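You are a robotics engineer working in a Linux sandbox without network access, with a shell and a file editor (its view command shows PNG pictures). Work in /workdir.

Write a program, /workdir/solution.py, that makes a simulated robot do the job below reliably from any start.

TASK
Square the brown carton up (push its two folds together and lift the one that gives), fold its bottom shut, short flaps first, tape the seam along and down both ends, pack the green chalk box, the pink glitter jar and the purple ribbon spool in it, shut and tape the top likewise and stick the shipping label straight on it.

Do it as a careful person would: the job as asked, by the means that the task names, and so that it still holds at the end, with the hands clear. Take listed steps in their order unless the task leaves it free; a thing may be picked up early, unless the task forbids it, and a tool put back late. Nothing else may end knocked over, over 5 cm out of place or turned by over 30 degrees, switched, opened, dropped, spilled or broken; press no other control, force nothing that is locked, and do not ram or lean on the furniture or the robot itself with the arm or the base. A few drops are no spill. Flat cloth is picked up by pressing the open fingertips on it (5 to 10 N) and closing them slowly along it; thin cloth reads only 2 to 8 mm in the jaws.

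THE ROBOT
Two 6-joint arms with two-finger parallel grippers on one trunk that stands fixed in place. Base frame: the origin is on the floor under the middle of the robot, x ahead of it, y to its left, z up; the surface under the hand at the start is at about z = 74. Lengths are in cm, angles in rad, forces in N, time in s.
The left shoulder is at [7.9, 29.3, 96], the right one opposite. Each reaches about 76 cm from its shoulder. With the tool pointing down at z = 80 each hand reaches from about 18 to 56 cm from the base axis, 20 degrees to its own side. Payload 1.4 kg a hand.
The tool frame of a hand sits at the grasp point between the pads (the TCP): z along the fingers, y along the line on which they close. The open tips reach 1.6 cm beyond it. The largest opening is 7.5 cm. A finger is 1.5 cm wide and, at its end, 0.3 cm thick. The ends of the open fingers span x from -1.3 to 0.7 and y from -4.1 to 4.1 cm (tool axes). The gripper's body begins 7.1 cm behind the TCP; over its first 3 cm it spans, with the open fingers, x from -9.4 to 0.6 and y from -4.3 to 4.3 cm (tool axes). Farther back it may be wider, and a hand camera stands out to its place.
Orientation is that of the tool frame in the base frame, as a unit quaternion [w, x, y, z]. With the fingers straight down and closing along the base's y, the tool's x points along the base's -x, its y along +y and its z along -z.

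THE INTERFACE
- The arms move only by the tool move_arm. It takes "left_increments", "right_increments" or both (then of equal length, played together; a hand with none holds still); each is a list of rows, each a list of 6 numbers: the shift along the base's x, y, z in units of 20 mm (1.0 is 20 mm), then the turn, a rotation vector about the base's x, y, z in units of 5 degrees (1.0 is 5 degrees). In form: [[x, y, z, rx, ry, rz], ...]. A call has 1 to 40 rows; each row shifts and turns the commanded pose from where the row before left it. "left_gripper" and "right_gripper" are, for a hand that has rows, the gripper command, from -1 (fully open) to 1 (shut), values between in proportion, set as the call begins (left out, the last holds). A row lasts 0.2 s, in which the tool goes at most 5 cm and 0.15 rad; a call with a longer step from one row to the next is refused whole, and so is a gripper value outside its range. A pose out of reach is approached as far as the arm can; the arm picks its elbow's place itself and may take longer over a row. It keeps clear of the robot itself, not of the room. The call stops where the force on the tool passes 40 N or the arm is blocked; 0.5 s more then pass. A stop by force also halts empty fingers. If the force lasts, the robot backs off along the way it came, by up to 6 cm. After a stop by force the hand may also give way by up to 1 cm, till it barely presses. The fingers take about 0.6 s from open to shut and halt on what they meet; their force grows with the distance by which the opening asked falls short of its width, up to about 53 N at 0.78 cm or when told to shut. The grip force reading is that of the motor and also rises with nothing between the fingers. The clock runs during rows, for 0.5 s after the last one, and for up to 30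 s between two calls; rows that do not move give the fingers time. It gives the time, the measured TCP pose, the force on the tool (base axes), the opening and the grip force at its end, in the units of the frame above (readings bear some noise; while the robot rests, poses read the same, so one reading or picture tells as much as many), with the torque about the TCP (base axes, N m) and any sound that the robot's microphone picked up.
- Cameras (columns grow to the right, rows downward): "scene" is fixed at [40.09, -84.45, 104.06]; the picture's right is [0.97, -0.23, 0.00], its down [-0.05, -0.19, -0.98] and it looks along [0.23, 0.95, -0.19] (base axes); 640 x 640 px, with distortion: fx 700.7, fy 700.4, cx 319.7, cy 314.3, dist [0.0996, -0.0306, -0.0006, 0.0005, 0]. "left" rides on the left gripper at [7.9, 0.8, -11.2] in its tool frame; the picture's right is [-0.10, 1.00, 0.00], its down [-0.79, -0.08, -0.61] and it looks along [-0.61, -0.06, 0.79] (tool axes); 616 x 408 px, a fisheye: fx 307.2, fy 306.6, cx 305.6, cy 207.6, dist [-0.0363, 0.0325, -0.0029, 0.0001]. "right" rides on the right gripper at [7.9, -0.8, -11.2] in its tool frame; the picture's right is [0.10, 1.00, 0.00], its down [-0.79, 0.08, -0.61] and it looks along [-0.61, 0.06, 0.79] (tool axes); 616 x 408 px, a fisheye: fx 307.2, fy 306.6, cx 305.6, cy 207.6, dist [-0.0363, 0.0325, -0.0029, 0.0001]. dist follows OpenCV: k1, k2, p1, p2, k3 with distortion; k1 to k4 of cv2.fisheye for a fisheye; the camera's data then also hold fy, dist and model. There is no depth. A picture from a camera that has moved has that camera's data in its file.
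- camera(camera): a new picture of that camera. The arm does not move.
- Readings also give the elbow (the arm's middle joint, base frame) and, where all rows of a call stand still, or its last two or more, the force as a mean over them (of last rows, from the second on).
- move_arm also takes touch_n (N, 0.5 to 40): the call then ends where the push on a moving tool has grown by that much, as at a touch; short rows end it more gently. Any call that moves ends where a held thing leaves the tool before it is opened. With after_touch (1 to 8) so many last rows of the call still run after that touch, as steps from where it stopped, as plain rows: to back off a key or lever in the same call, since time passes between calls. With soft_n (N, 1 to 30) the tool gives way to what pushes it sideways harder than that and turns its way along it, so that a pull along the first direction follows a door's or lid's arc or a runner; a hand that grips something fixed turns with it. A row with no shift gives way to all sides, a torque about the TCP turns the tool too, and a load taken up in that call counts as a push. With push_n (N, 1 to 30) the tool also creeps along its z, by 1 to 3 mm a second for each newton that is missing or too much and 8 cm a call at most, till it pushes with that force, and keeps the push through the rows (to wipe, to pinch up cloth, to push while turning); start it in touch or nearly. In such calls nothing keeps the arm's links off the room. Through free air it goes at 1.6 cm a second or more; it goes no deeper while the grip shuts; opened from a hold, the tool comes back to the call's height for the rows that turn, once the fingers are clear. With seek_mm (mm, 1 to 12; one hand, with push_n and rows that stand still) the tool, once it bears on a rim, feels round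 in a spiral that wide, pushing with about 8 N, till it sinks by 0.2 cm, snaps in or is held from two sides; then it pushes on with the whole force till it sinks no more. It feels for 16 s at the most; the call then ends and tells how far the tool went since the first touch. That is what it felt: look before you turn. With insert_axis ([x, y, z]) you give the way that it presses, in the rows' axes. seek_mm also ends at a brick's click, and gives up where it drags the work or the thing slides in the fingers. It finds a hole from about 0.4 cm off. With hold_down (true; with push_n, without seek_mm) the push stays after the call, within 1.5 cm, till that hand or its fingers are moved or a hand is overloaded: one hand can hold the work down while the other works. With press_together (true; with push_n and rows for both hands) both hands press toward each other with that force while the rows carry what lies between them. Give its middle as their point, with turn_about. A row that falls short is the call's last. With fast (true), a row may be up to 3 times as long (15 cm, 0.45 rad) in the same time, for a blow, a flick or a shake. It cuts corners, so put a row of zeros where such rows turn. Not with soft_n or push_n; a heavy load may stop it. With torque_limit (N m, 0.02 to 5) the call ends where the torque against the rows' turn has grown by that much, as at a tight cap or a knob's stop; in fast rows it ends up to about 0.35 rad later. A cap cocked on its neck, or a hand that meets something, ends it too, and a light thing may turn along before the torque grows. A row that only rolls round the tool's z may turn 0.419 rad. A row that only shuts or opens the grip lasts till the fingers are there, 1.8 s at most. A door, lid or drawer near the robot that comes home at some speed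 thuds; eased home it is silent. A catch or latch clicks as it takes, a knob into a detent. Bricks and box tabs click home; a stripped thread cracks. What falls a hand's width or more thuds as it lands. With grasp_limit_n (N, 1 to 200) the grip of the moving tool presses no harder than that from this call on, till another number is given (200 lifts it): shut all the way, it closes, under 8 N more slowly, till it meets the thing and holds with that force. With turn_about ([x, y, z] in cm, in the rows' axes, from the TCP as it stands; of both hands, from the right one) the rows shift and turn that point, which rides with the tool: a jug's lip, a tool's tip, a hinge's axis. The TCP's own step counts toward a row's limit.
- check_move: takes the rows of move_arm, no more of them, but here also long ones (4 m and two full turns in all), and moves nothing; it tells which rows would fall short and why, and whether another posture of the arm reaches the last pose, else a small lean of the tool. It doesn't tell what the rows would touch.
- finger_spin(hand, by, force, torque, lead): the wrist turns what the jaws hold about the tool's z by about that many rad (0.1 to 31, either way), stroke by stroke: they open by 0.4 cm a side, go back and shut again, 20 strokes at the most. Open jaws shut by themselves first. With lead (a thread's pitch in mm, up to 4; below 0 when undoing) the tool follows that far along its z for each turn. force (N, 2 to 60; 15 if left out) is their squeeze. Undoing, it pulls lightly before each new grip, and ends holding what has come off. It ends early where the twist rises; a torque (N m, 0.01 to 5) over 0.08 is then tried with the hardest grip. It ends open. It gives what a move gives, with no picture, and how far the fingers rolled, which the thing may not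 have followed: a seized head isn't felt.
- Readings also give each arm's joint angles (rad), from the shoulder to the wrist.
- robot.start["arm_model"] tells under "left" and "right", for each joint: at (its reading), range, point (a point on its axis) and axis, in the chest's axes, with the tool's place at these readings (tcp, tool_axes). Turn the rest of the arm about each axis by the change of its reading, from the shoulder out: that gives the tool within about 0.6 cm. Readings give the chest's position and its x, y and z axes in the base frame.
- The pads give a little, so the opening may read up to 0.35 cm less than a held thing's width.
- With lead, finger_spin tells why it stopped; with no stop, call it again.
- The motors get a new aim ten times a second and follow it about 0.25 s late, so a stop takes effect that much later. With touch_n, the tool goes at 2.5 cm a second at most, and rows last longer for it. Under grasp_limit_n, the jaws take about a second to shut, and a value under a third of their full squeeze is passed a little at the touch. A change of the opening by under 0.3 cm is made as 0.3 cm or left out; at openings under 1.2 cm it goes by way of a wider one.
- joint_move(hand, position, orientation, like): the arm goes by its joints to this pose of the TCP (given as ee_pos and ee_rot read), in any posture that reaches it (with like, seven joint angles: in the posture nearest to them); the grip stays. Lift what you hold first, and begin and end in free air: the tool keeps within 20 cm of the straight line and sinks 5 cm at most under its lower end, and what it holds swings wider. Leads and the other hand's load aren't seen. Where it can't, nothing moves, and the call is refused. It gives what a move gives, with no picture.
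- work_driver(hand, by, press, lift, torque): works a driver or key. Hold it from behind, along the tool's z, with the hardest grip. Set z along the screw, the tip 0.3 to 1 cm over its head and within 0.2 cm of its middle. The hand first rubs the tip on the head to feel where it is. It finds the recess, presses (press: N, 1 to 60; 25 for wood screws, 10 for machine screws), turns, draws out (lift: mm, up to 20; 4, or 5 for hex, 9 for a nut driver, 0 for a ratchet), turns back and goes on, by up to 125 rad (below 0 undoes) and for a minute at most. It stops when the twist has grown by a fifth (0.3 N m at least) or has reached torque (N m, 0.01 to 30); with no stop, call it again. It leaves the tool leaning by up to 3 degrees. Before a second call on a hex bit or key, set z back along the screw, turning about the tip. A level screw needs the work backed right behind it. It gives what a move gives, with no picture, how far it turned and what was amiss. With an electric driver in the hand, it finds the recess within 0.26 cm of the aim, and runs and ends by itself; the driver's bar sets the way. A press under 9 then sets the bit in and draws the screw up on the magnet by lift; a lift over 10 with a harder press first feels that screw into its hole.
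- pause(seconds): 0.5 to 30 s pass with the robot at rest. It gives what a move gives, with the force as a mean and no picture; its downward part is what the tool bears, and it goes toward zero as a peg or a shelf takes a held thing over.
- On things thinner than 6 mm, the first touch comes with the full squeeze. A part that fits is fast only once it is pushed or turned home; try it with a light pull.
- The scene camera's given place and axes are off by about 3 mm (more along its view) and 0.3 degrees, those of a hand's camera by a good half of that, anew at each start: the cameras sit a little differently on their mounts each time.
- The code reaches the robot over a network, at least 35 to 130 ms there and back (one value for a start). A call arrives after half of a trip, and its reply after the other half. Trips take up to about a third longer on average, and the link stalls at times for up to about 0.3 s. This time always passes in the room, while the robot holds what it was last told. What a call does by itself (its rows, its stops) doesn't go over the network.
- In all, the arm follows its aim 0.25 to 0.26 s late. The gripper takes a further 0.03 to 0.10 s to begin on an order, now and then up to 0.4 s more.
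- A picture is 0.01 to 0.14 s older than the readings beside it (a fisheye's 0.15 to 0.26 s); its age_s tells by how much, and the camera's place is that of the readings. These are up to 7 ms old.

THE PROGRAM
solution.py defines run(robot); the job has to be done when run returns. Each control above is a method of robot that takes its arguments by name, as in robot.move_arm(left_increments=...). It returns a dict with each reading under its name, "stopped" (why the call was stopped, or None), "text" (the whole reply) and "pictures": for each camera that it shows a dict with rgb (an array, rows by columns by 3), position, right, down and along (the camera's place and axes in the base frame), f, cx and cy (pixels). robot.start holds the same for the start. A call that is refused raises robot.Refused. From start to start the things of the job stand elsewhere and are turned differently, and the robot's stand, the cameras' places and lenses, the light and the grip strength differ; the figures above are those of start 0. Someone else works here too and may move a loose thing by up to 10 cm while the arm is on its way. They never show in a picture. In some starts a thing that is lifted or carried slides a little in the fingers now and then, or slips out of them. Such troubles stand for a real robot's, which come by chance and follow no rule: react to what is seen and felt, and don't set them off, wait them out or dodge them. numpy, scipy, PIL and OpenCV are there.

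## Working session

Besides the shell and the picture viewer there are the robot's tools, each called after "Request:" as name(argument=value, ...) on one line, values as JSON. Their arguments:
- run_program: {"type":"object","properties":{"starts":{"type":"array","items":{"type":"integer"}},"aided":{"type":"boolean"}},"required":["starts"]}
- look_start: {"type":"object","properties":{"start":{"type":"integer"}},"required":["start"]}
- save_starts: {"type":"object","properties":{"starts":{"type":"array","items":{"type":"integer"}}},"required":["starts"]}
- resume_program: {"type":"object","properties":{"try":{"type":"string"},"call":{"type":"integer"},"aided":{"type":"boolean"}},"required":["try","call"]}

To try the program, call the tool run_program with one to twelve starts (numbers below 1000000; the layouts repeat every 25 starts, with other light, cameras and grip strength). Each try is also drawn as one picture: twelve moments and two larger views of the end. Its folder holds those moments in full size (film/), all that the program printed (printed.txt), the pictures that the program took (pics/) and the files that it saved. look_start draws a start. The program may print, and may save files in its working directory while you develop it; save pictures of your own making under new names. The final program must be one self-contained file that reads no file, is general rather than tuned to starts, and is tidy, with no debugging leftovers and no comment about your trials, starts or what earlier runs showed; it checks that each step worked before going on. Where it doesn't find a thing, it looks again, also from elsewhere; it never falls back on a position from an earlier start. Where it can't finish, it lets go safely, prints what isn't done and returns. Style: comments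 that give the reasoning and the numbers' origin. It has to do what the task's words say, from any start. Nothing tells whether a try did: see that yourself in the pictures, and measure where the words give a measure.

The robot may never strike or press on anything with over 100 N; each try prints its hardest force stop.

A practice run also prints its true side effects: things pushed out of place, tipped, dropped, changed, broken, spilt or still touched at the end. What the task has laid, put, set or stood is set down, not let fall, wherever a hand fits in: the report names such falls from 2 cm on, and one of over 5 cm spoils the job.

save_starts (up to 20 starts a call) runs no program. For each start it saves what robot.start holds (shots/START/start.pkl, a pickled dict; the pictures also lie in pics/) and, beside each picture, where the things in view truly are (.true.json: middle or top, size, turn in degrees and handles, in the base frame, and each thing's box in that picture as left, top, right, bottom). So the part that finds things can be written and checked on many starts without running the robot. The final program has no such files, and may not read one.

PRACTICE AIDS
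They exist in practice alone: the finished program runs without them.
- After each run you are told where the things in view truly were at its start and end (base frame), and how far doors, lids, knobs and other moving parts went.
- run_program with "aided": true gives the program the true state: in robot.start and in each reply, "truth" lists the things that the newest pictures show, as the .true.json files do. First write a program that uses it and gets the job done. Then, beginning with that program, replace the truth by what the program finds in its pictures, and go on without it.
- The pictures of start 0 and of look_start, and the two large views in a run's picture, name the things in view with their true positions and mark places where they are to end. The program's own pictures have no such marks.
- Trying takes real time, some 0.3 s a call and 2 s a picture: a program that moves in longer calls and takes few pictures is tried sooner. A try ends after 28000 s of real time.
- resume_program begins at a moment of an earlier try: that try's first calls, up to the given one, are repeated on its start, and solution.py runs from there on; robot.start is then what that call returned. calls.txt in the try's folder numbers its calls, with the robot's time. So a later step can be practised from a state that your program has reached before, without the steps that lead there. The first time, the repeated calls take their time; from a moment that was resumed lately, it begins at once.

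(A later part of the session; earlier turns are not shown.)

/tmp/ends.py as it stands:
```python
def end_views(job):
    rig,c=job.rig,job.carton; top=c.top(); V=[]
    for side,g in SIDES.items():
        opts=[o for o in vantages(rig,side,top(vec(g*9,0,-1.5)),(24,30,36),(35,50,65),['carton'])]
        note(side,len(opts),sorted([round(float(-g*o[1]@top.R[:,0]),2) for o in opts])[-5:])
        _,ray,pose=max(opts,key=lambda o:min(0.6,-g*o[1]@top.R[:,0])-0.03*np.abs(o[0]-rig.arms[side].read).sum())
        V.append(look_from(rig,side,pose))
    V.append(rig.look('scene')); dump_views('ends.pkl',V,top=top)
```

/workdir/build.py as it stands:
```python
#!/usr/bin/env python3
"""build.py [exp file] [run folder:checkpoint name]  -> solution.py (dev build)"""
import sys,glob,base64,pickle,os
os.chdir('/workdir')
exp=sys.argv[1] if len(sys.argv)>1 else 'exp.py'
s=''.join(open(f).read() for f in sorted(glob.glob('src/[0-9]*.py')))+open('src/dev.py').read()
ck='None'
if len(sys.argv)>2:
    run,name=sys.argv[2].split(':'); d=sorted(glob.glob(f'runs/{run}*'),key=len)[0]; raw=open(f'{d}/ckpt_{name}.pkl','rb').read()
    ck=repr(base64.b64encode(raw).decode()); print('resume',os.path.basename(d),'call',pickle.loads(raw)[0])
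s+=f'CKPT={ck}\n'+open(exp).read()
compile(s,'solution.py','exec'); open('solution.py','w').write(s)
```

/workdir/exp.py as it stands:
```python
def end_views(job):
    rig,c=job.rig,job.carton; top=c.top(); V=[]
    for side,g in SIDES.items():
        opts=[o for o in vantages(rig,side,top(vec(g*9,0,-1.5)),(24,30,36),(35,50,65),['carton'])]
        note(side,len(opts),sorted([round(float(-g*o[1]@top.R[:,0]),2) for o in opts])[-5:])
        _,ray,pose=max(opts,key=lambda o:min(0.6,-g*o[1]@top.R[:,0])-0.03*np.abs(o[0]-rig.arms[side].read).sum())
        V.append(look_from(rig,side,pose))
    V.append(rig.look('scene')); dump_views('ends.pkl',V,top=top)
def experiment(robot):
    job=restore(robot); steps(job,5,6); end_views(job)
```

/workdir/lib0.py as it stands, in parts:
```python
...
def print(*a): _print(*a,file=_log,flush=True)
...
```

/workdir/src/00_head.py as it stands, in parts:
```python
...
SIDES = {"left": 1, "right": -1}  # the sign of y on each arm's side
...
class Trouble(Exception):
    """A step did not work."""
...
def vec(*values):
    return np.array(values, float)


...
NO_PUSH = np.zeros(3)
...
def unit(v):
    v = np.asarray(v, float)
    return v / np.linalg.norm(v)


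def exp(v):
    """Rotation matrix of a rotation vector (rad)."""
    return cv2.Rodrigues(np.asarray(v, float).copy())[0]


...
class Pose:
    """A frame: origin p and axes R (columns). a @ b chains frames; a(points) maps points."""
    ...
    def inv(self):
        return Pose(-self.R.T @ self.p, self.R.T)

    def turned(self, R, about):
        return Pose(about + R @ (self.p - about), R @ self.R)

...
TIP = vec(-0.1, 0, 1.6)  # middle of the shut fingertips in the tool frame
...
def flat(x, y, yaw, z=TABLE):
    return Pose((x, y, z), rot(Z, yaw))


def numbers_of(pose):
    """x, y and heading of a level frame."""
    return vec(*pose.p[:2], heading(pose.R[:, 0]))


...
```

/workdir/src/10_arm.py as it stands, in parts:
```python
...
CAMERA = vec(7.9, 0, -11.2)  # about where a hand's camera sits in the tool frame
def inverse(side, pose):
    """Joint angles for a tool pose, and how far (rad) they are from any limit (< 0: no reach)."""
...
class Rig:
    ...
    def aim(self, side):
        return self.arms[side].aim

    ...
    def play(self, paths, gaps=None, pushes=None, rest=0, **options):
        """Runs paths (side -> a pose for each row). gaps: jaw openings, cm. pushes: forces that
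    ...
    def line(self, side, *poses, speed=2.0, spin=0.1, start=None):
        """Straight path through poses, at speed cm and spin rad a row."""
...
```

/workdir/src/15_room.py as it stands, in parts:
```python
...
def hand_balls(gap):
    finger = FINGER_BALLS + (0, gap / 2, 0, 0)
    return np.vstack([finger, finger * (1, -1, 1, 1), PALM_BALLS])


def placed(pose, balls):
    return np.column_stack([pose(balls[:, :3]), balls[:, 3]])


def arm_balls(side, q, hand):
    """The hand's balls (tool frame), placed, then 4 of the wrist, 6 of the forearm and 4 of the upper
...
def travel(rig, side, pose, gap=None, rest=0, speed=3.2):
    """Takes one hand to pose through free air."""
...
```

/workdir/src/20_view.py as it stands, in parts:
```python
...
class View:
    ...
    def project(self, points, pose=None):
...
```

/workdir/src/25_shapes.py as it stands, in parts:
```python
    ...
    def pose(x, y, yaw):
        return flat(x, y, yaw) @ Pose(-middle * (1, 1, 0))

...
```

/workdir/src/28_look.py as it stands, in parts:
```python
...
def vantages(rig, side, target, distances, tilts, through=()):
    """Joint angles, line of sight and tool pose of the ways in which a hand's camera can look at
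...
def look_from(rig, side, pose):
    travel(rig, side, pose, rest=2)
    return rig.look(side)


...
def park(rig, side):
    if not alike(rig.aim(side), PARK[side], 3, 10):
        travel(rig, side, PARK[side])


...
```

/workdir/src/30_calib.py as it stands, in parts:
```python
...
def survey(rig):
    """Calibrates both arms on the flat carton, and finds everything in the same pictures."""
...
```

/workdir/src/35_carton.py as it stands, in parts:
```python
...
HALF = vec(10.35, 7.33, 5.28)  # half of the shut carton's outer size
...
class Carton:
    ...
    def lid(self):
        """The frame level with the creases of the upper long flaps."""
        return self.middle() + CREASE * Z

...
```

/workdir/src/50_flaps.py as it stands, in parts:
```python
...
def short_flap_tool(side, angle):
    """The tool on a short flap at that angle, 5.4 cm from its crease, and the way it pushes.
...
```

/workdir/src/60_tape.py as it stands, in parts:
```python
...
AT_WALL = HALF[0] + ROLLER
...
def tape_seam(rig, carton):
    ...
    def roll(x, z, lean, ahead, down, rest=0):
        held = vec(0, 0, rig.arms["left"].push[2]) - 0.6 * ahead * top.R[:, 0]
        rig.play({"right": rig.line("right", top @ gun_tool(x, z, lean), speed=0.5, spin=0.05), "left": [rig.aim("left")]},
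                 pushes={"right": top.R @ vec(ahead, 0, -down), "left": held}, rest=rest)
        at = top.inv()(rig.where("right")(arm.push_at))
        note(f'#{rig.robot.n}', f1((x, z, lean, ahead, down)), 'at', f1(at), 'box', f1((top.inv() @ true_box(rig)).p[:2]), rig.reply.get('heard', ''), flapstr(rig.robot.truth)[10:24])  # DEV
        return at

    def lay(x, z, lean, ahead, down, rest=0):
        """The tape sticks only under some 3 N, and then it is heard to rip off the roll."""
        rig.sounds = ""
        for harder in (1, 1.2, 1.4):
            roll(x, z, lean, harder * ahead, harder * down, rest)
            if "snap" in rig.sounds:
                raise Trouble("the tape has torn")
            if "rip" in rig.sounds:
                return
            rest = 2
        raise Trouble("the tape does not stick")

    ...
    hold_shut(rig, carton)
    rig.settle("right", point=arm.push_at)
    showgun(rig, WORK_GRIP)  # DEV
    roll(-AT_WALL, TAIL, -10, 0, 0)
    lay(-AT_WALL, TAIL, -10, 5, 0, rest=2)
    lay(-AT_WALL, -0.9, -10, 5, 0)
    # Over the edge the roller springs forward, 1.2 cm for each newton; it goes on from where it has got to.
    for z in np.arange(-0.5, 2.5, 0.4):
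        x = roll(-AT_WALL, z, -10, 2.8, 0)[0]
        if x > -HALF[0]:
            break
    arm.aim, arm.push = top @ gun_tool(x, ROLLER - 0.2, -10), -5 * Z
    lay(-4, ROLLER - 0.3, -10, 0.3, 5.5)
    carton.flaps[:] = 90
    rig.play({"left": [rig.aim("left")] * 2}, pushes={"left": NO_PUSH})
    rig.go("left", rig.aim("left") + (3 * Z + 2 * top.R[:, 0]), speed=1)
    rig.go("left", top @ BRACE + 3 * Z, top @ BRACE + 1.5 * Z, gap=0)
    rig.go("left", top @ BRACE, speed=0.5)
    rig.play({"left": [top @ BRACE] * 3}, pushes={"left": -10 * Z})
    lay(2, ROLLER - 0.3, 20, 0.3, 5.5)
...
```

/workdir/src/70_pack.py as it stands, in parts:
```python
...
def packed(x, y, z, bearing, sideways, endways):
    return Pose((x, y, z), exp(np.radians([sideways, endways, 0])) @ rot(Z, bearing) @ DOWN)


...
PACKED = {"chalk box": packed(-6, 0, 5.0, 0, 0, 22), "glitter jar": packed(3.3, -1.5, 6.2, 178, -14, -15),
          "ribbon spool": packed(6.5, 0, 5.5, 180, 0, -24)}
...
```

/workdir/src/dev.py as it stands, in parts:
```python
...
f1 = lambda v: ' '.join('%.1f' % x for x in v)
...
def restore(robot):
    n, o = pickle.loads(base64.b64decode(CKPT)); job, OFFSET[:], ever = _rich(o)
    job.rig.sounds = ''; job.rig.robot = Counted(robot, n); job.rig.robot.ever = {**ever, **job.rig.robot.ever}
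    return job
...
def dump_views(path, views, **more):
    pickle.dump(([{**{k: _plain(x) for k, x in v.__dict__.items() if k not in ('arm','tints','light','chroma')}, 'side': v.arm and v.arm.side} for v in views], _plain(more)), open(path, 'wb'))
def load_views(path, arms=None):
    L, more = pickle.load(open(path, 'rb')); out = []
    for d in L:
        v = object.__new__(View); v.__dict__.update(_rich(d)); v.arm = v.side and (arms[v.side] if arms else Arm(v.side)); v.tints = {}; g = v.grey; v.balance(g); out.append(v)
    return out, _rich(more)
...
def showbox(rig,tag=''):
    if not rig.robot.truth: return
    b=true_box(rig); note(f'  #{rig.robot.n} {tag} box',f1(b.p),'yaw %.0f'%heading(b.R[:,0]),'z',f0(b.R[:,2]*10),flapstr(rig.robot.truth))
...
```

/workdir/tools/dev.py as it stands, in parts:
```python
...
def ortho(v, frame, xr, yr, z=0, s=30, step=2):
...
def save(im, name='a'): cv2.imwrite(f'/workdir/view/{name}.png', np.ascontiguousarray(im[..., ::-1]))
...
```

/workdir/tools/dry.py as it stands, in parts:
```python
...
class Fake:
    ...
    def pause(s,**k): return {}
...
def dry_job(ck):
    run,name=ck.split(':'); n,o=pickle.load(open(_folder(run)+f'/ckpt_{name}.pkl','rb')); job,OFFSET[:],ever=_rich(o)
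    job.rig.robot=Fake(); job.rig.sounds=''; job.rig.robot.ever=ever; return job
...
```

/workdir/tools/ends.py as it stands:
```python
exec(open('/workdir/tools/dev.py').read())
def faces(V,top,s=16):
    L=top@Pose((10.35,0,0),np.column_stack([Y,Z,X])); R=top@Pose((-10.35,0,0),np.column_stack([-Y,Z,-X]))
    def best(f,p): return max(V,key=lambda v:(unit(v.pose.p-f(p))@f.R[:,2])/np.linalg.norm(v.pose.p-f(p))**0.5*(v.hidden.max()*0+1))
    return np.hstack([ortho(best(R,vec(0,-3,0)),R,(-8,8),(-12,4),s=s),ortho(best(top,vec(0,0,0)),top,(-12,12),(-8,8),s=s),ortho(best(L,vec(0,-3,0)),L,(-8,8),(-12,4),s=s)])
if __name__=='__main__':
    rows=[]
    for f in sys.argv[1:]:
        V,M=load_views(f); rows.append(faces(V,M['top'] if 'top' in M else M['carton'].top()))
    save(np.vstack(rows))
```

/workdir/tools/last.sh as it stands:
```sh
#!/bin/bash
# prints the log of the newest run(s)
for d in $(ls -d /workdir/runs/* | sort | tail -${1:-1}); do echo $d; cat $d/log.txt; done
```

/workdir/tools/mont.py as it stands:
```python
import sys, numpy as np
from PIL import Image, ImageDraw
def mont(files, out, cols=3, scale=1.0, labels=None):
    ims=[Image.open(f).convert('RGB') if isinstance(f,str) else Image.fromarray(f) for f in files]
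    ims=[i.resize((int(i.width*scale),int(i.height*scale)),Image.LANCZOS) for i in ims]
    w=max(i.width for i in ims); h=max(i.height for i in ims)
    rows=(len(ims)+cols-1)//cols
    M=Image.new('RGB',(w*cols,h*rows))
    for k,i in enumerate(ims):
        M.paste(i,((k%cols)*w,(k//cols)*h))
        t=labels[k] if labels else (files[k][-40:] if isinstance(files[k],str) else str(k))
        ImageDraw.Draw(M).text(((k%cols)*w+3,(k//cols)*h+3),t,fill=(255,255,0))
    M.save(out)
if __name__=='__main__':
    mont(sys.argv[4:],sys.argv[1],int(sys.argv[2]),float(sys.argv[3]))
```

Request:
resume_program(try="068_start8", call=203, aided=true)

```text
start 8: the program ran to its end; ended at 514 s after 40 calls; force stops 0; side effects: prize tape gun is still touched; picture: runs/076_start8/film.png
truly, at the start (base frame, cm): brown carton middle [47.0, -15.0, 74.2], turned -90.0 degrees; green chalk box middle [43.2, 24.5, 75.2], turned 86.0 degrees; brown carton inside top [42.5, -15.0, 81.3], turned -90.0 degrees; pink glitter jar middle [36.2, 15.4, 75.8], turned -156.0 degrees; purple ribbon spool middle [64.9, 1.5, 75.4], turned -24.0 degrees; shipping label middle [58.8, 12.5, 81.5], turned -90.0 degrees; brown carton left bottom flap middle [38.8, -12.0, 74.8], turned to 0.0 degrees (shut 90.0, open 0.0); brown carton front bottom flap middle [38.4, -15.0, 74.2], turned to 0.0 degrees (shut 90.0, open 0.0); brown carton left wall middle [47.0, -12.0, 74.8], turned to 2.0 degrees (shut 90.0, open 0.0); brown carton back bottom flap middle [38.4, -29.0, 75.1], turned to 0.0 degrees (shut 90.0, open 0.0); brown carton back wall middle [47.0, -29.0, 75.1], turned to 178.0 degrees (shut 90.0, open 0.0); brown carton left top flap middle [55.2, -12.0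, 74.8], turned to 0.0 degrees (shut 90.0, open 0.0); label feeder middle [62.1, 12.5, 77.7], turned -90.0 degrees; brown carton front top flap middle [55.6, -15.0, 74.2], turned to 0.0 degrees (shut 90.0, open 0.0); brown carton back top flap middle [55.6, -29.0, 75.1], turned to 0.0 degrees (shut 90.0, open 0.0)
truly, at the end (base frame, cm): brown carton middle [26.1, 3.3, 86.1], turned -75.0 degrees; green chalk box middle [43.2, 24.5, 75.2], turned 86.0 degrees; brown carton inside top [33.0, 5.2, 90.6], turned -75.0 degrees; pink glitter jar middle [35.6, 18.3, 75.8], turned -147.0 degrees; purple ribbon spool middle [35.3, 32.9, 75.4], turned 15.0 degrees; shipping label middle [58.8, 12.5, 81.5], turned -90.0 degrees; blue tape gun middle [32.8, -4.8, 99.1], turned -49.0 degrees; brown carton right wall middle [35.8, -4.9, 86.2], turned to 87.3 degrees (shut 90.0, open 0.0); brown carton front bottom flap middle [29.5, 4.3, 91.2], turned to 90.2 degrees (shut 90.0, open 0.0); brown carton right bottom flap middle [35.0, -1.5, 90.3], turned to 99.1 degrees (shut 90.0, open 0.0); brown carton right top flap middle [35.8, -5.0, 77.9], turned to -0.1 degrees (shut 90.0, open 0.0); brown carton back wall middle [40.1, 6.5, 86.2], turned to 92.7 degrees (shut 90.0, open 0.0); brown carton back bottom flap middle [36.6, 5.5, 91.2], turned to 90.6 degrees (shut 90.0, open 0.0); brown carton left bottom flap middle [31.2, 11.2, 90.7], turned to 92.1 degrees (shut 90.0, open 0.0); brown carton left wall middle [30.4, 14.7, 86.1], turned to 87.3 degrees (shut 90.0, open 0.0); brown carton front top flap middle [26.2, 3.3, 77.5], turned to 1.4 degrees (shut 90.0, open 0.0)
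truly, parts that move: brown carton left bottom flap turns from 90 (shut) to 0 (open) degrees: 0 at the start, 0 to 92.1 on the way, 92.1 at the end; brown carton front bottom flap turns from 90 (shut) to 0 (open) degrees: 0 at the start, 0 to 90.4 on the way, 90.2 at the end; brown carton left wall turns from 90 (shut) to 0 (open) degrees: 2 at the start, 2 to 88.4 on the way, 87.3 at the end; brown carton back bottom flap turns from 90 (shut) to 0 (open) degrees: 0 at the start, 0 to 90.6 on the way, 90.6 at the end; brown carton back wall turns from 90 (shut) to 0 (open) degrees: 178 at the start, 91.6 to 178 on the way, 92.7 at the end; brown carton left top flap turns from 90 (shut) to 0 (open) degrees: 0 at the start, 0 to 0 on the way, 0 at the end; brown carton front top flap turns from 90 (shut) to 0 (open) degrees: 0 at the start, 0 to 1.6 on the way, 1.4 at the end; brown carton back top flap turns from 90 (shut) to 0 (open) degrees: 0 at the start, -1.7 to 1.1 on the way, -1.3 at the end
```

```bash
cd /workdir; tools/last.sh | cut -c1-200
```

```text
/workdir/runs/076_start8
===== 5 tape its bottom
  sees gun [ 58.7 -67.   10.1] 0.72 2
  hover gun [ 0.2 -0.   0.6] 0.7
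#216 gun r tip 39.8 -67.2 75.1 lag 0.1 -0.0 0.2 (0 -1 0) F (-1 2 3) g 2.18
    gun centre off -0.2 -0.1 -0.1 yaw 12.0 tilt 1
  !! margin 219 left -0.0 [0.8 1.1 0.2 1.2 1.6 0.1]
  confirm [-0.2  0.1  0.7] 0.95 0.94
#224 down l tip 45.5 -15.2 92.4 lag 0.1 -0.4 0.6 (-1 -1 0) F (1 0 16) g 3.96
  #224  box 47.8 -17.4 86.1 yaw 137 z (0 0 -10) wall 87.5 B 92,99,90,90 T 0,-,1,-
    gun centre off -0.9 -0.0 -0.4 yaw 125.0 tilt 92
#228 -11.5 -4.1 -10.0 0.0 0.0 at -11.5 0.3 -4.5 box 0.0 0.2  B 92,99,90,91 
#229 -11.5 -4.1 -10.0 5.0 0.0 at -11.2 0.2 -4.3 box 0.0 0.2 rip B 92,99,90,91 
#230 -11.5 -0.9 -10.0 5.0 0.0 at -11.2 0.2 -1.5 box 0.0 0.2 rip B 92,99,90,91 
#231 -11.5 -0.5 -10.0 2.8 0.0 at -11.0 0.2 -1.0 box 0.0 0.2  B 92,99,90,91 
#232 -11.5 -0.1 -10.0 2.8 0.0 at -10.5 0.2 -0.1 box 0.0 0.2 rip B 92,99,90,91 
#233 -11.5 0.3 -10.0 2.8 0.0 at -10.2 0.2 0.2 box 0.0 0.2  B 92,99,90,91 
#234 -4.0 0.9 -10.0 0.3 5.5 at -10.7 0.7 -1.6 box 0.0 0.2 rip B 92,99,90,91 
#240 2.0 0.9 20.0 0.3 5.5 at 0.1 3.5 -2.6 box 10.9 -0.2 rip B 92,99,90,90 
#241 9.3 0.9 55.0 0.3 5.5 at 6.4 4.2 -1.4 box 17.6 -2.7  B 92,99,90,90 
#242 9.3 0.9 55.0 0.4 6.6 at 6.4 4.2 -1.4 box 17.6 -2.6  B 92,99,90,90 
#243 9.3 0.9 55.0 0.4 7.7 at 10.6 3.3 -5.3 box 25.2 -5.8 snap B 92,99,90,91 
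TROUBLE the tape has torn ['tape:tape_seam(rig, carton)', 'tape_seam:lay(9.3, ROLLER - 0.3, 55, 0.3, 5.5)', 'lay:raise Trouble("the tape has torn")']
```

```bash
cd /workdir; python3 - <<'E'
def sub(f,a,b,n=1):
    s=open(f).read(); assert s.count(a)>=1,(f,a); open(f,'w').write(s.replace(a,b) if n==0 else s.replace(a,b,n))
sub('src/60_tape.py','''            roll(x, z, lean, harder * ahead, harder * down, rest)
''','''            if np.linalg.norm(roll(x, z, lean, harder * ahead, harder * down, rest) - (x, 0, z)) > 2:
                raise Trouble("the roller is off its way")
''')
sub('src/60_tape.py','''        x = roll(-AT_WALL, z, -10, 2.8, 0)[0]
        if x > -HALF[0]:
            break
''','''        x = roll(-AT_WALL + max(0, z), z, -10, 2.8, 0)[0]
        if x > -9.0:  # the long flaps begin 0.7 cm short of the wall
            break
''')
E
./build.py exp.py 068_start8:5
```

```text
resume 068_start8 call 203
```

Request:
resume_program(try="068_start8", call=203, aided=true)

```text
start 8: the program ran to its end; ended at 560 s after 65 calls; force stops 0; side effects: none; picture: runs/077_start8/film.png
truly, at the start (base frame, cm): brown carton middle [47.0, -15.0, 74.2], turned -90.0 degrees; green chalk box middle [43.2, 24.5, 75.2], turned 86.0 degrees; brown carton inside top [42.5, -15.0, 81.3], turned -90.0 degrees; pink glitter jar middle [36.2, 15.4, 75.8], turned -156.0 degrees; purple ribbon spool middle [64.9, 1.5, 75.4], turned -24.0 degrees; shipping label middle [58.8, 12.5, 81.5], turned -90.0 degrees; brown carton left bottom flap middle [38.8, -12.0, 74.8], turned to 0.0 degrees (shut 90.0, open 0.0); brown carton front bottom flap middle [38.4, -15.0, 74.2], turned to 0.0 degrees (shut 90.0, open 0.0); brown carton left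 wall middle [47.0, -12.0, 74.8], turned to 2.0 degrees (shut 90.0, open 0.0); brown carton back bottom flap middle [38.4, -29.0, 75.1], turned to 0.0 degrees (shut 90.0, open 0.0); brown carton back wall middle [47.0, -29.0, 75.1], turned to 178.0 degrees (shut 90.0, open 0.0); brown carton left top flap middle [55.2, -12.0, 74.8], turned to 0.0 degrees (shut 90.0, open 0.0); label feeder middle [62.1, 12.5, 77.7], turned -90.0 degrees; brown carton front top flap middle [55.6, -15.0, 74.2], turned to 0.0 degrees (shut 90.0, open 0.0); brown carton back top flap middle [55.6, -29.0, 75.1], turned to 0.0 degrees (shut 90.0, open 0.0)
truly, at the end (base frame, cm): brown carton middle [43.0, -22.4, 86.1], turned -40.0 degrees; green chalk box middle [43.2, 24.5, 75.2], turned 86.0 degrees; brown carton inside top [47.6, -16.9, 90.6], turned -40.0 degrees; pink glitter jar middle [36.2, 15.4, 75.8], turned -156.0 degrees; purple ribbon spool middle [35.3, 32.9, 75.4], turned 15.0 degrees; shipping label middle [58.8, 12.5, 81.5], turned -90.0 degrees; brown carton front bottom flap middle [45.3, -19.7, 91.2], turned to 90.4 degrees (shut 90.0, open 0.0); brown carton left bottom flap middle [42.7, -12.9, 90.7], turned to 92.2 degrees (shut 90.0, open 0.0); brown carton right bottom flap middle [53.1, -21.3, 90.3], turned to 99.2 degrees (shut 90.0, open 0.0); brown carton left wall middle [40.1, -10.5, 86.1], turned to 87.3 degrees (shut 90.0, open 0.0); brown carton right wall middle [55.7, -23.7, 86.1], turned to 87.3 degrees (shut 90.0, open 0.0); brown carton back bottom flap middle [50.5, -14.6, 91.2], turned to 90.6 degrees (shut 90.0, open 0.0); brown carton back wall middle [52.8, -11.8, 86.1], turned to 92.7 degrees (shut 90.0, open 0.0); brown carton front top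 flap middle [43.0, -22.4, 77.5], turned to 0.5 degrees (shut 90.0, open 0.0); brown carton left top flap middle [40.1, -10.5, 77.9], turned to 0.0 degrees (shut 90.0, open 0.0); brown carton right top flap middle [55.7, -23.7, 77.9], turned to -0.1 degrees (shut 90.0, open 0.0)
truly, parts that move: brown carton left bottom flap turns from 90 (shut) to 0 (open) degrees: 0 at the start, 0 to 92.2 on the way, 92.2 at the end; brown carton front bottom flap turns from 90 (shut) to 0 (open) degrees: 0 at the start, 0 to 90.4 on the way, 90.4 at the end; brown carton left wall turns from 90 (shut) to 0 (open) degrees: 2 at the start, 2 to 87.4 on the way, 87.3 at the end; brown carton back bottom flap turns from 90 (shut) to 0 (open) degrees: 0 at the start, 0 to 90.6 on the way, 90.6 at the end; brown carton back wall turns from 90 (shut) to 0 (open) degrees: 178 at the start, 92.6 to 178 on the way, 92.7 at the end; brown carton left top flap turns from 90 (shut) to 0 (open) degrees: 0 at the start, 0 to 0 on the way, 0 at the end; brown carton front top flap turns from 90 (shut) to 0 (open) degrees: 0 at the start, 0 to 1 on the way, 0.5 at the end; brown carton back top flap turns from 90 (shut) to 0 (open) degrees: 0 at the start, 0 to 1.8 on the way, 1.6 at the end
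```

```bash
cd /workdir; tools/last.sh | cut -c1-200 | tail -n +9; rm -f view/a.png; python3 tools/ends.py runs/077_start8/ends.pkl
```

```text
#222 down l tip 45.3 -15.1 92.4 lag -0.1 -0.3 0.6 (-1 -1 0) F (0 1 16) g 3.93
  #222  box 47.8 -17.3 86.1 yaw 137 z (0 0 -10) wall 87.3 B 92,99,90,91 T 0,-,1,-
    gun centre off -0.8 0.1 0.2 yaw 131.0 tilt 91
#226 -11.5 -4.1 -10.0 0.0 0.0 at -11.5 0.1 -4.3 box 0.1 0.1  B 92,99,90,91 
#227 -11.5 -4.1 -10.0 5.0 0.0 at -11.3 0.1 -4.4 box 0.0 0.1 rip B 92,99,90,91 
#228 -11.5 -0.9 -10.0 5.0 0.0 at -11.3 0.1 -1.4 box 0.0 0.1 rip B 92,99,90,91 
#229 -11.5 -0.5 -10.0 2.8 0.0 at -11.1 0.2 -1.0 box 0.0 0.1  B 92,99,90,91 
#230 -11.5 -0.1 -10.0 2.8 0.0 at -10.8 0.2 -0.3 box 0.0 0.1  B 92,99,90,91 
#231 -11.2 0.3 -10.0 2.8 0.0 at -8.4 0.1 0.7 box 0.0 0.1  B 92,99,90,91 
#232 -4.0 0.9 -10.0 0.3 5.5 at -4.4 0.1 0.9 box 0.0 0.1 rip, rip B 92,99,90,91 
#238 2.0 0.9 20.0 0.3 5.5 at 2.2 0.3 0.8 box 0.0 0.1 rip, rip, rip, rip B 92,99,90,90 
#239 9.3 0.9 55.0 0.3 5.5 at 9.3 0.1 0.7 box 0.1 0.1 rip, rip, rip, rip, rip B 92,99,90,90 
#240 9.8 0.9 55.0 0.3 4.5 at 9.8 0.2 0.6 box 0.1 0.1  B 92,99,90,90 
#241 10.3 0.9 55.0 0.3 4.5 at 11.5 0.2 -1.0 box 0.1 0.1  B 92,99,90,90 
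#242 11.5 -1.8 55.0 -3.0 0.5 at 11.3 0.5 -2.2 box 0.0 0.1  B 92,99,90,90 
#243 11.5 -1.9 55.0 -5.0 0.0 at 10.9 0.6 -1.8 box -0.4 -0.0 rip B 92,99,90,90 
#244 11.5 -4.1 55.0 -5.0 0.0 at 11.0 0.4 -3.7 box -0.4 -0.0 rip B 92,99,90,90 
#245 11.5 -4.1 27.0 -3.5 0.0 at 11.6 -0.1 -3.8 box -0.7 -0.2 snap B 92,99,90,91 
#246 11.5 -4.1 27.0 0.0 0.0 at 12.0 -0.1 -3.8 box -0.7 -0.2  B 92,99,90,91 
#247 14.5 -4.1 27.0 0.0 0.0 at 14.6 0.5 -4.4 box -0.7 -0.2  B 92,99,90,91 
    gun centre off 0.0 -0.2 0.3 yaw 13.0 tilt 1
  #263 SEE 48.5 -17.6 139.2 S sh 2 (90 90 75 100) q 0.95 | err -0.0 -0.0 0.0 1 wall 87.3 B 92,99,90,91 T 0,-,0,2
CKPT 6 263 553.8
left 151 [0.89, 0.89, 0.89, 0.89, 0.89]
right 138 [0.17, 0.17, 0.17, 0.17, 0.17]
```

View /workdir/view/a.png

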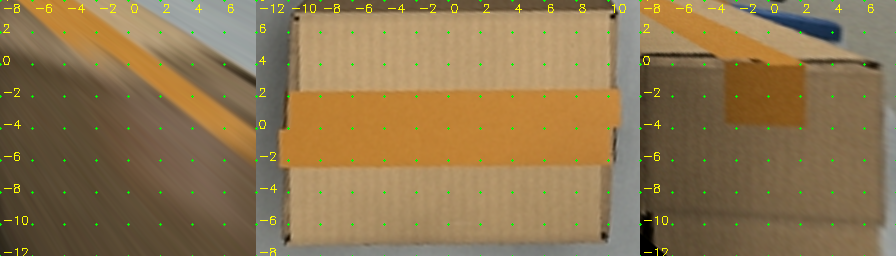

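```bash
cd /workdir; rm -f view/a.png; python3 - <<'E'
exec(open('/workdir/tools/dry.py').read())
job=dry_job('068_start8:5'); rig=job.rig
V,M=load_views('runs/068_start8/survey.pkl',rig.arms)
p,h=rig.room['leaflet']; print(p.p,h)
S=sorted(V,key=lambda v:np.linalg.norm(v.pose.p-p.p)+200*max(0,0.9-unit(p.p-v.pose.p)@v.pose.R[:,2]))
ims=[]
for v in S[:1]:
    c=v.project(p.p)[0].astype(int); r=150; im=cv2.copyMakeBorder(np.ascontiguousarray(v.rgb),r,r,r,r,0)[c[1]:c[1]+2*r,c[0]:c[0]+2*r]; ims.append(cv2.resize(im,(900,900),interpolation=cv2.INTER_CUBIC)); print(np.linalg.norm(v.pose.p-p.p))
save(np.hstack(ims)[150:750])
E
```

```text
[ 84.2 -23.2  86.8] [ 1. 21. 15.]
57.12645191442106
```

View /workdir/view/a.png

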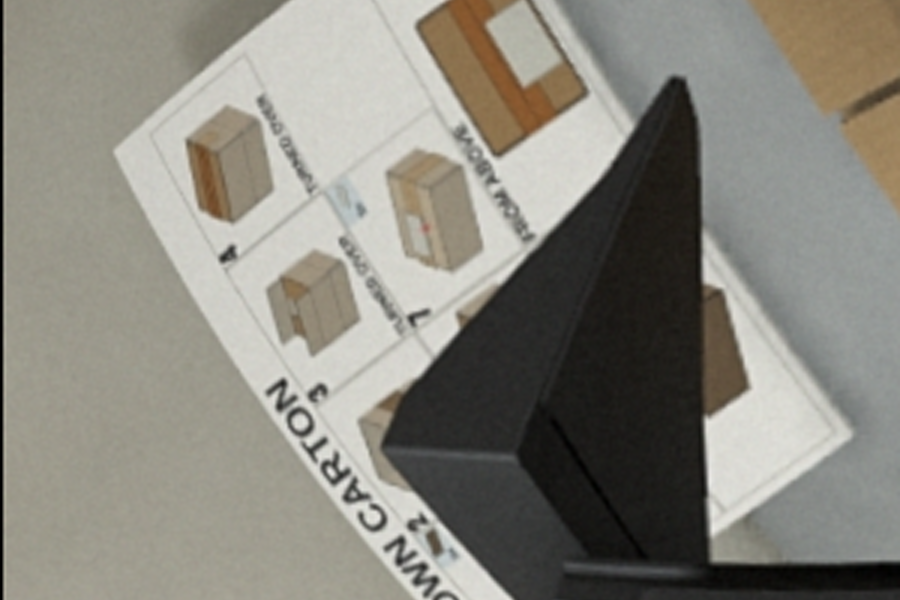

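```bash
cd /workdir; sed -n '/===== 7/,/===== 8/p' runs/068_start8/log.txt | cut -c1-170; sed -n 1,50p src/25_shapes.py
```

```text
===== 7 pack it
  confirm [-0.2  0.2 -0.1] 0.89 0.87
  !! margin 293 right 0.01 [0.8 1.  0.6 1.5 1.5 0.1]
  #301 SEE 38.2 -4.0 39.5 S sh -4 (0 0 0 0) q 0.93 | err -0.0 0.1 -0.1 0 wall 87.5 B -,96,90,90 T 1,0,1,-1
  hover chalk box [-0.  -0.2 -0.7] 0.68
#308 chalk box l tip 44.6 21.5 74.5 lag -0.3 -0.1 -0.2 (0 0 0) F (0 0 2) g 5.17
    chalk box in box 22.3 17.8 1.2 tilt 0 in hand -2.1 1.0 0.2
  confirm [-0.1  0.2  0.7] 0.89 0.87
#315 in l tip 34.0 -9.2 78.8 lag 0.8 -1.0 1.4 (-2 -2 0) F (-2 2 3) g 5.17
  #315  box 38.3 -4.1 79.4 yaw 40 z (0 0 10) wall 87.5 B 90,96,90,90 T -,0,0,-1
    chalk box in box -4.5 -1.0 5.1 tilt 3 in hand -1.8 0.2 0.4
    chalk box in box -4.4 -1.1 1.9 tilt 0 in hand -9.0 1.1 16.9
  #322 SEE 38.5 -3.7 39.4 S sh -4 (5 0 0 -5) q 0.88 | err -0.4 0.0 -0.1 1 wall 87.5 B -,90,90,90 T 1,0,-1,-1
  hover glitter jar [0.3 0.  0. ] 0.52
#328 glitter jar l tip 37.2 14.7 75.6 lag -0.3 -0.1 -0.3 (0 1 0) F (-1 1 2) g 4.47
    glitter jar in box 11.1 15.3 1.8 tilt 0 in hand 0.2 0.3 1.5
  confirm [-0.2 -0.1  0.4] 0.81 0.79
#336 in l tip 42.4 -2.8 78.6 lag -0.1 0.1 -0.1 (0 0 0) F (2 -1 1) g 4.47
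  #336  box 38.2 -4.0 79.2 yaw 40 z (0 0 10) wall 87.5 B 90,90,90,90 T 1,-,-1,-1
    glitter jar in box 3.3 -1.2 4.7 tilt 13 in hand -0.7 -0.6 1.2
    glitter jar in box 2.4 -1.6 2.4 tilt 8 in hand -6.5 -4.4 18.2
  #343 SEE 38.4 -3.8 39.3 S sh -3 (5 0 0 0) q 0.87 | err -0.3 -0.0 -0.1 1 wall 87.5 B 90,90,-,90 T 1,0,-1,-1
  hover ribbon spool [  1.   -0.5 -40. ] 0.66
  sees ribbon spool [37.  32.3  0. ] 0.77 2
  hover ribbon spool [ 0.2 -0.1  0. ] 0.63
#358 ribbon spool l tip 37.2 32.7 75.0 lag -0.1 0.2 -0.2 (0 0 0) F (-1 0 2) g 5.03
    ribbon spool in box 21.6 29.6 1.4 tilt 0 in hand -0.8 -1.3 0.9
  confirm [-0.2 -0.   1.4] 0.81 0.8
#366 in l tip 44.0 -0.1 79.5 lag 0.2 -0.8 1.5 (-2 -1 0) F (0 0 5) g 5.03
  #366  box 38.2 -4.0 79.2 yaw 40 z (0 0 10) wall 87.5 B 90,90,90,90 T 1,0,-3,-1
    ribbon spool in box 6.3 -0.2 5.9 tilt 5 in hand -0.5 -0.6 0.9
    ribbon spool in box 8.0 0.5 3.3 tilt 90 in hand -6.1 -1.7 16.7
  #373 SEE 38.4 -3.8 39.1 S sh -4 (5 0 0 0) q 0.86 | err -0.3 0.0 -0.1 1 wall 87.5 B 90,90,-,90 T 1,0,-1,-1
CKPT 8 373 773.2
===== 8 fold its top


# ---------------------------------------------------------------- the things on the table
# Each has its origin on the table; the sizes (cm) are measured in calibrated pictures.

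def cuboid(low, high):
    return np.array([(x, y, z) for x in (low[0], high[0]) for y in (low[1], high[1]) for z in (low[2], high[2])], float)


def drum(radius, low, high):
    return np.vstack([circle(radius, low), circle(radius, high)])


ITEMS = {"chalk box": vec(8.8, 5.2, 2.4), "glitter jar": vec(4.6, 4.6, 3.6), "ribbon spool": vec(5.2, 5.2, 2.8)}
LABEL = cuboid((-5, -3.1, 7.5), (5, 3.1, 7.5))
SHAPES = {
    "flat carton": [(cuboid((-16.7, -12, 0.5), (16.7, 12, 1.1)), "card")],
    "gun": [(drum(5.5, 0.5, 5.3) + (-10.5, 6.2, 0), "orange"), (circle(3.75, 5.3) + (-10.5, 6.2, 0), "blue"),
            (cuboid((-29.8, 2.3, 1.3), (-17, 4.4, 4.5)), "blue")],
    "chalk box": [(cuboid((-4.4, -2.6, 0), (4.4, 2.6, 2.4)), "green"), (cuboid((-3.9, -2.1, 2.4), (3.9, 2.1, 2.4)), None)],
    "feeder": [(cuboid((-1.4, -6, 0), (9.2, 6, 7.3)), "slate"), (LABEL, "white")],  # under the label's middle, x away from the robot
    "leaflet": [(np.array([(x, y, z) for x, z in ((0, 0), (13.4, 26.5)) for y in (-21, 21)]), "white")],
}
# To search for each: a colour of it, that colour's middle in its frame and width, and headings to try.
CLUES = {"flat carton": ("card", (0, 0, 1), 24, (0, 45, 90, 135)), "gun": ("orange", (-10.5, 6.2, 4.5), 10, range(0, 360, 30)),
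         "chalk box": ("green", (0, 0, 1.8), 7, (0, 45, 90, 135)), "feeder": ("slate", (4, 0, 5), 12, (-40, 0, 40)),
         "leaflet": ("white", (3, 0, 6), 24, (0,))}
# The block that each takes up, in its own frame.
BLOCKS = {"flat carton": (Pose((0, 0, 0.65)), vec(17, 12.1, 0.65)), "gun": (Pose((-14.2, 5.1, 2.9)), vec(15.7, 6.6, 2.9)),
          "feeder": (Pose((2.1, 0, 3.8)), vec(7.2, 6, 3.8)), "leaflet": (Pose((7.6, 0, 12.8), rot(Y, 26.8)), vec(1, 21, 15)),
          **{name: (Pose(size[2] / 2 * Z), size / 2) for name, size in ITEMS.items()}}
TABLE_HALF = vec(35, 60)
EVERYWHERE = vec(20, -90), vec(95, 45)


def posed(pose, parts):
    return [(pose(points), colour) for points, colour in parts]


def refine(views, name, guesses):
    """The pose, near the guesses, in which a thing's shape fits the views best, and how well."""
    points = np.vstack([points for points, _ in SHAPES[name]])
    middle = (points.min(0) + points.max(0)) / 2
    centres = np.array([guess(middle) for guess in guesses])
    radius = 1.1 * np.linalg.norm(points - middle, axis=1).max() + 2 + np.ptp(centres, axis=0).max() / 2
    patches = patches_of(views, centres.mean(0), radius)
    if not patches:
        return guesses[0], 0.0

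    def pose(x, y, yaw):
```

```bash
cd /workdir; cat > /tmp/p1.py <<'E'
exec(open('/workdir/tools/dry.py').read())
job=dry_job('068_start8:7'); rig=job.rig; arm=rig.arms['left']
def sheets(h=17.4):
    return [(Pose((0,7.15*g,h/2)),vec(10.2,0.18,h/2)) for g in (1,-1)]+[(Pose((10.17*g,0,(h-.4)/2)),vec(0.18,7.2,(h-.4)/2)) for g in (1,-1)]
SH=sheets()
def dist(B):
    return np.min([np.linalg.norm(np.maximum(np.abs(B[:,:3]-p.p)-h,0),axis=1)-B[:,3] for p,h in SH],0)
def parts(place,tool,gap):
    q,m=inverse('left',tool); H=hand_balls(gap); B=placed(place.inv(),arm_balls('left',q,H)); d=dist(B); n=len(H)
    return dict(fing=d[:20].min(),palm=d[20:29].min(),body=d[29:33].min(),cam=d[33:37].min(),motor=d[n],hub=d[n+1],mid=d[n+2],wrist=d[n+3],fore=d[n+4:].min()),m,q
if __name__=='__main__':
  for name,place,lag,rl in (('chalk box',flat(38.2,-4,39.5),(0.8,-1,1.4),(-2,-2,0)),('glitter jar',flat(38.5,-3.7,39.4),(0,0,0),(0,0,0)),('ribbon spool',flat(38.4,-3.8,39.3),(0.2,-.8,1.5),(-2,-1,0))):
    t=place@PACKED[name]; t=t.turned(exp(np.radians(rl)),t(TIP))+vec(*lag)
    d,m,q=parts(flat(38.2,-4,40),t,5); print(name,{k:round(float(v),1) for k,v in d.items()},round(m,2),q)
E
python3 /tmp/p1.py
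```

```text
chalk box {'fing': 0.7, 'palm': 1.1, 'body': 3.0, 'cam': 2.0, 'motor': -0.9, 'hub': 2.8, 'mid': 4.6, 'wrist': 6.8, 'fore': 10.1} 0.54 [0.7 1.  1.2 1.  1.2 1.4]
glitter jar {'fing': 1.6, 'palm': 1.9, 'body': 1.9, 'cam': 1.1, 'motor': 2.3, 'hub': 1.6, 'mid': 3.3, 'wrist': 5.5, 'fore': 10.2} 0.45 [ 0.9  0.8  1.6  0.6  1.8 -1.6]
ribbon spool {'fing': 1.2, 'palm': 1.7, 'body': 3.5, 'cam': 2.7, 'motor': -0.3, 'hub': 2.9, 'mid': 4.8, 'wrist': 7.1, 'fore': 10.3} 0.51 [ 0.9  0.9  1.3  0.9  2.  -1.6]
```

```bash
cd /workdir; cat > /tmp/p2.py <<'E'
exec(open('/tmp/p1.py').read().split("if __name__")[0])
def score(place,x,y,z,b,s,e,gap=6.0):
    d,m,q=parts(place,place@packed(x,y,z,b,s,e),gap); d['motor']+=0.3
    return min(min(d.values()),m*5)
def lowest(place,x,y,b0):
    sg=1 if b0==0 else -1; best=None
    for z in (3.0,3.5,4,4.5,5,5.5,6,7):
        r=max((minimize(lambda v:-score(place,x,y,z,b0+v[0],np.clip(v[1],-15,15),v[2])+0.003*np.abs(v[:2]).sum(),v0,method='Nelder-Mead',options=dict(maxfev=120,initial_simplex=v0+np.vstack([np.zeros(3),6*np.eye(3)]))) for v0 in (vec(0,0,sg*12),vec(0,-10*np.sign(y+.1),sg*20))),key=lambda r:-r.fun)
        if -r.fun>0.7: return f'{z}({r.x[0]:.0f},{np.clip(r.x[1],-15,15):.0f},{r.x[2]:.0f})'
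    return '-'
for place in (flat(39,-4,42),):
  for b0,sg in ((0,-1),(180,1)):
    print(numbers_of(place),b0)
    for y in (2.5,1.2,0,-1.2,-2.5):
        print(y,'  '.join(f'x{sg*x}:'+lowest(place,sg*x,y,b0) for x in (1.5,3,4.5,6,7.5)))
E
time python3 /tmp/p2.py
```

```text
[39. -4. 42.] 0
2.5 x-1.5:-  x-3:-  x-4.5:-  x-6:-  x-7.5:-
1.2 x-1.5:7(-5,9,5)  x-3:7(-5,9,6)  x-4.5:7(-1,9,3)  x-6:6(-7,7,2)  x-7.5:7(-5,9,6)
0 x-1.5:6(3,-0,8)  x-3:5.5(-0,-5,14)  x-4.5:5.5(0,-6,17)  x-6:5.5(1,-3,10)  x-7.5:5.5(-0,-4,11)
-1.2 x-1.5:7(1,-11,6)  x-3:5(5,-11,16)  x-4.5:5.5(3,-12,20)  x-6:5.5(7,-8,10)  x-7.5:5(7,-10,18)
-2.5 x-1.5:-  x-3:-  x-4.5:-  x-6:-  x-7.5:-
[39. -4. 42.] 180
2.5 x1.5:-  x3:-  x4.5:-  x6:-  x7.5:-
1.2 x1.5:7(2,10,-6)  x3:7(5,9,-6)  x4.5:6(7,6,-3)  x6:6(7,7,-2)  x7.5:7(3,10,-6)
0 x1.5:6(3,0,-8)  x3:5(-0,-7,-15)  x4.5:5.5(-0,-6,-17)  x6:5.5(-1,-2,-10)  x7.5:5.5(1,-3,-11)
-1.2 x1.5:7(-1,-11,-6)  x3:5(-5,-11,-16)  x4.5:6(-2,-13,-19)  x6:5.5(-7,-8,-10)  x7.5:5.5(-4,-11,-18)
-2.5 x1.5:-  x3:-  x4.5:-  x6:-  x7.5:-
real	0m37.784s
user	0m37.558s
sys	0m0.073s
```

```bash
cd /workdir; cat > exp.py <<'E'
def experiment(robot):
    job=restore(robot); rig=job.rig; carton=job.carton; lid=carton.lid()
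    def at(side, angle, out=0.0, up=0.0):
        return lid @ (short_flap_tool(side, angle)[0] + vec(SIDES[side] * out, 0, up))
    for side, gap in (("left", 3.0), ("right", 3.5)):
        travel(rig, side, at(side, 0, 1.2, 4), gap=gap)
    rig.play({side: rig.line(side, at(side, 0, 1.2), at(side, 0), speed=0.8) for side in SIDES})
    now, forces = 0, dict.fromkeys(SIDES, 3.0)
    for goals,hold in (((9, 25, 45, 70, 105, 130),8),((105,130),22),((105,130),30)):
        for goal in goals:
            normals = {side: lid.R @ short_flap_tool(side, goal)[1] for side in SIDES}
            for _ in range(3):
                angles = np.linspace(now, goal, max(3, int((goal - now) / 5)) + 1)[1:]
                rig.play({side: [at(side, angle) for angle in angles] for side in SIDES}, pushes={side: forces[side] * normals[side] for side in SIDES})
                now, behind = goal, {side: -rig.lag(side) @ normals[side] for side in SIDES}
                for side in SIDES: forces[side] = np.clip(forces[side] + np.clip(1.2 * behind[side], -1.5, 2), 1, 10)
                if goal>100: showbox(rig, f'{goal} behind {f1(behind.values())} F {f1(forces.values())}')
                if max(behind.values()) < 1.2: break
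        rig.robot.pause(seconds=hold); showbox(rig,f'held {hold}')
        rig.play({side: [at(side, angle) for angle in np.linspace(125, 55, 8)] for side in SIDES}, pushes=dict.fromkeys(SIDES, NO_PUSH),rest=3); now=55; showbox(rig,'rest')
    rig.play({side: rig.line(side, rig.aim(side) + (3 * Z - 5 * rig.aim(side).R[:, 2])) for side in SIDES})
    park(rig,'left'); p=rig.room['leaflet'][0]; V=[]
    for t in (vec(-1,-12,5),vec(-1,0,-6)):
        O=vantages(rig,'right',p(t),(16,20,24,28,32),(50,65,80),['leaflet'])
        if O: V.append(look_from(rig,'right',max(O,key=lambda o:o[1]@p.R[:,0]*10-np.linalg.norm(o[2](CAMERA)-p(t)))[2]))
    dump_views('leaf.pkl',V,p=p)
E
./build.py exp.py 068_start8:4
```

```text
resume 068_start8 call 154
```

Request:
resume_program(try="068_start8", call=154, aided=true)

```text
start 8: the program ran to its end; ended at 445 s after 26 calls; force stops 0; side effects: none; picture: runs/078_start8/film.png
truly, at the start (base frame, cm): brown carton middle [47.0, -15.0, 74.2], turned -90.0 degrees; green chalk box middle [43.2, 24.5, 75.2], turned 86.0 degrees; brown carton inside top [42.5, -15.0, 81.3], turned -90.0 degrees; pink glitter jar middle [36.2, 15.4, 75.8], turned -156.0 degrees; purple ribbon spool middle [64.9, 1.5, 75.4], turned -24.0 degrees; shipping label middle [58.8, 12.5, 81.5], turned -90.0 degrees; brown carton left bottom flap middle [38.8, -12.0, 74.8], turned to 0.0 degrees (shut 90.0, open 0.0); brown carton front bottom flap middle [38.4, -15.0, 74.2], turned to 0.0 degrees (shut 90.0, open 0.0); brown carton left wall middle [47.0, -12.0, 74.8], turned to 2.0 degrees (shut 90.0, open 0.0); brown carton back bottom flap middle [38.4, -29.0, 75.1], turned to 0.0 degrees (shut 90.0, open 0.0); brown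 carton back wall middle [47.0, -29.0, 75.1], turned to 178.0 degrees (shut 90.0, open 0.0); brown carton left top flap middle [55.2, -12.0, 74.8], turned to 0.0 degrees (shut 90.0, open 0.0); label feeder middle [62.1, 12.5, 77.7], turned -90.0 degrees; brown carton front top flap middle [55.6, -15.0, 74.2], turned to 0.0 degrees (shut 90.0, open 0.0); brown carton back top flap middle [55.6, -29.0, 75.1], turned to 0.0 degrees (shut 90.0, open 0.0)
truly, at the end (base frame, cm): brown carton middle [42.3, -22.0, 86.1], turned -43.0 degrees; green chalk box middle [43.2, 24.5, 75.2], turned 86.0 degrees; brown carton inside top [47.2, -16.8, 90.6], turned -43.0 degrees; pink glitter jar middle [36.2, 15.4, 75.8], turned -156.0 degrees; purple ribbon spool middle [35.3, 32.9, 75.4], turned 15.0 degrees; shipping label middle [58.8, 12.5, 81.5], turned -90.0 degrees; brown carton right wall middle [54.7, -23.6, 86.1], turned to 89.6 degrees (shut 90.0, open 0.0); brown carton right top flap middle [54.7, -23.7, 77.9], turned to -0.1 degrees (shut 90.0, open 0.0); brown carton right bottom flap middle [52.1, -21.2, 91.0], turned to 87.2 degrees (shut 90.0, open 0.0); leaflet middle [84.4, -22.0, 87.3], turned -90.0 degrees; brown carton back wall middle [52.1, -11.5, 86.1], turned to 90.4 degrees (shut 90.0, open 0.0); brown carton back bottom flap middle [52.3, -11.3, 94.8], turned to -4.3 degrees (shut 90.0, open 0.0); brown carton back top flap middle [52.1, -11.5, 77.5], turned to 0.9 degrees (shut 90.0, open 0.0); brown carton front bottom flap middle [42.3, -22.0, 94.8], turned to 0.0 degrees (shut 90.0, open 0.0); brown carton front top flap middle [42.4, -22.0, 77.5], turned to 0.5 degrees (shut 90.0, open 0.0); brown carton left bottom flap middle [42.3, -12.3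, 91.1], turned to 85.8 degrees (shut 90.0, open 0.0)
truly, parts that move: brown carton left bottom flap turns from 90 (shut) to 0 (open) degrees: 0 at the start, 0 to 142.6 on the way, 85.8 at the end; brown carton front bottom flap turns from 90 (shut) to 0 (open) degrees: 0 at the start, 0 to 0 on the way, 0 at the end; brown carton left wall turns from 90 (shut) to 0 (open) degrees: 2 at the start, 2 to 133.1 on the way, 89.6 at the end; brown carton back bottom flap turns from 90 (shut) to 0 (open) degrees: 0 at the start, -22 to 2.6 on the way, -4.3 at the end; brown carton back wall turns from 90 (shut) to 0 (open) degrees: 178 at the start, 46.9 to 178 on the way, 90.4 at the end; brown carton left top flap turns from 90 (shut) to 0 (open) degrees: 0 at the start, 0 to 0 on the way, -0 at the end; brown carton front top flap turns from 90 (shut) to 0 (open) degrees: 0 at the start, 0 to 5.2 on the way, 0.5 at the end; brown carton back top flap turns from 90 (shut) to 0 (open) degrees: 0 at the start, 0 to 0.9 on the way, 0.9 at the end
```

```bash
cd /workdir; tools/last.sh | cut -c1-200; rm -f view/a.png; python3 - <<'E'
exec(open('/workdir/tools/dev.py').read())
V,M=load_views('runs/078_start8/leaf.pkl'); p=M['p']; F=p@Pose((0,0,0),np.column_stack([-Y,Z,-X]))
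save(np.vstack([ortho(V[0],F,(-5,21),(-2,15),s=36,step=0),ortho(V[-1],F,(-13,13),(-14,-2),s=36,step=0)]))
E
```

```text
/workdir/runs/078_start8
  !! margin 155 right -0.01 [ 0.1  0.8  0.5  1.5  1.3 -0.9]
  #163 105 behind -0.5 -0.7 F 3.2 4.5 box 47.8 -17.4 86.1 yaw 137 z (0 0 -10) wall 89.7 B 119,118,0,-4 T 0,0,2,-
  #164 130 behind -0.5 -0.6 F 2.7 3.7 box 47.8 -17.4 86.1 yaw 137 z (0 0 -10) wall 89.7 B 142,144,0,-4 T 0,0,2,-
  #165 held 8 box 47.8 -17.4 86.1 yaw 137 z (0 0 -10) wall 89.7 B 143,145,0,-4 T 0,0,2,-
  #166 rest box 47.7 -17.4 86.1 yaw 137 z (0 0 -10) wall 89.9 B 86,87,0,-4 T 0,0,2,-
  #167 105 behind -0.9 -0.6 F 1.6 2.9 box 47.7 -17.4 86.1 yaw 137 z (0 0 -10) wall 89.9 B 123,118,0,-4 T 0,0,2,-
  #168 130 behind 0.4 -0.6 F 2.0 2.3 box 47.8 -17.3 86.1 yaw 137 z (0 0 -10) wall 89.9 B 132,144,0,-4 T 0,0,0,-
  #169 held 22 box 47.8 -17.3 86.1 yaw 137 z (0 0 -10) wall 89.9 B 132,144,0,-4 T 0,0,0,-
  #170 rest box 47.8 -17.4 86.1 yaw 137 z (0 0 -10) wall 89.8 B 86,87,0,-4 T 0,0,0,-
  #171 105 behind -0.4 -0.4 F 1.5 1.8 box 47.8 -17.3 86.1 yaw 137 z (0 0 -10) wall 89.6 B 117,114,0,-4 T 0,0,0,-
  #172 130 behind 0.4 -0.0 F 2.0 1.8 box 47.8 -17.3 86.1 yaw 137 z (0 0 -10) wall 89.6 B 131,137,0,-4 T 0,0,0,-
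  #173 held 30 box 47.8 -17.3 86.1 yaw 137 z (0 0 -10) wall 89.6 B 131,138,0,-4 T 0,0,0,-
  #174 rest box 47.8 -17.3 86.1 yaw 137 z (0 0 -10) wall 89.6 B 86,87,0,-4 T 0,0,0,-
```

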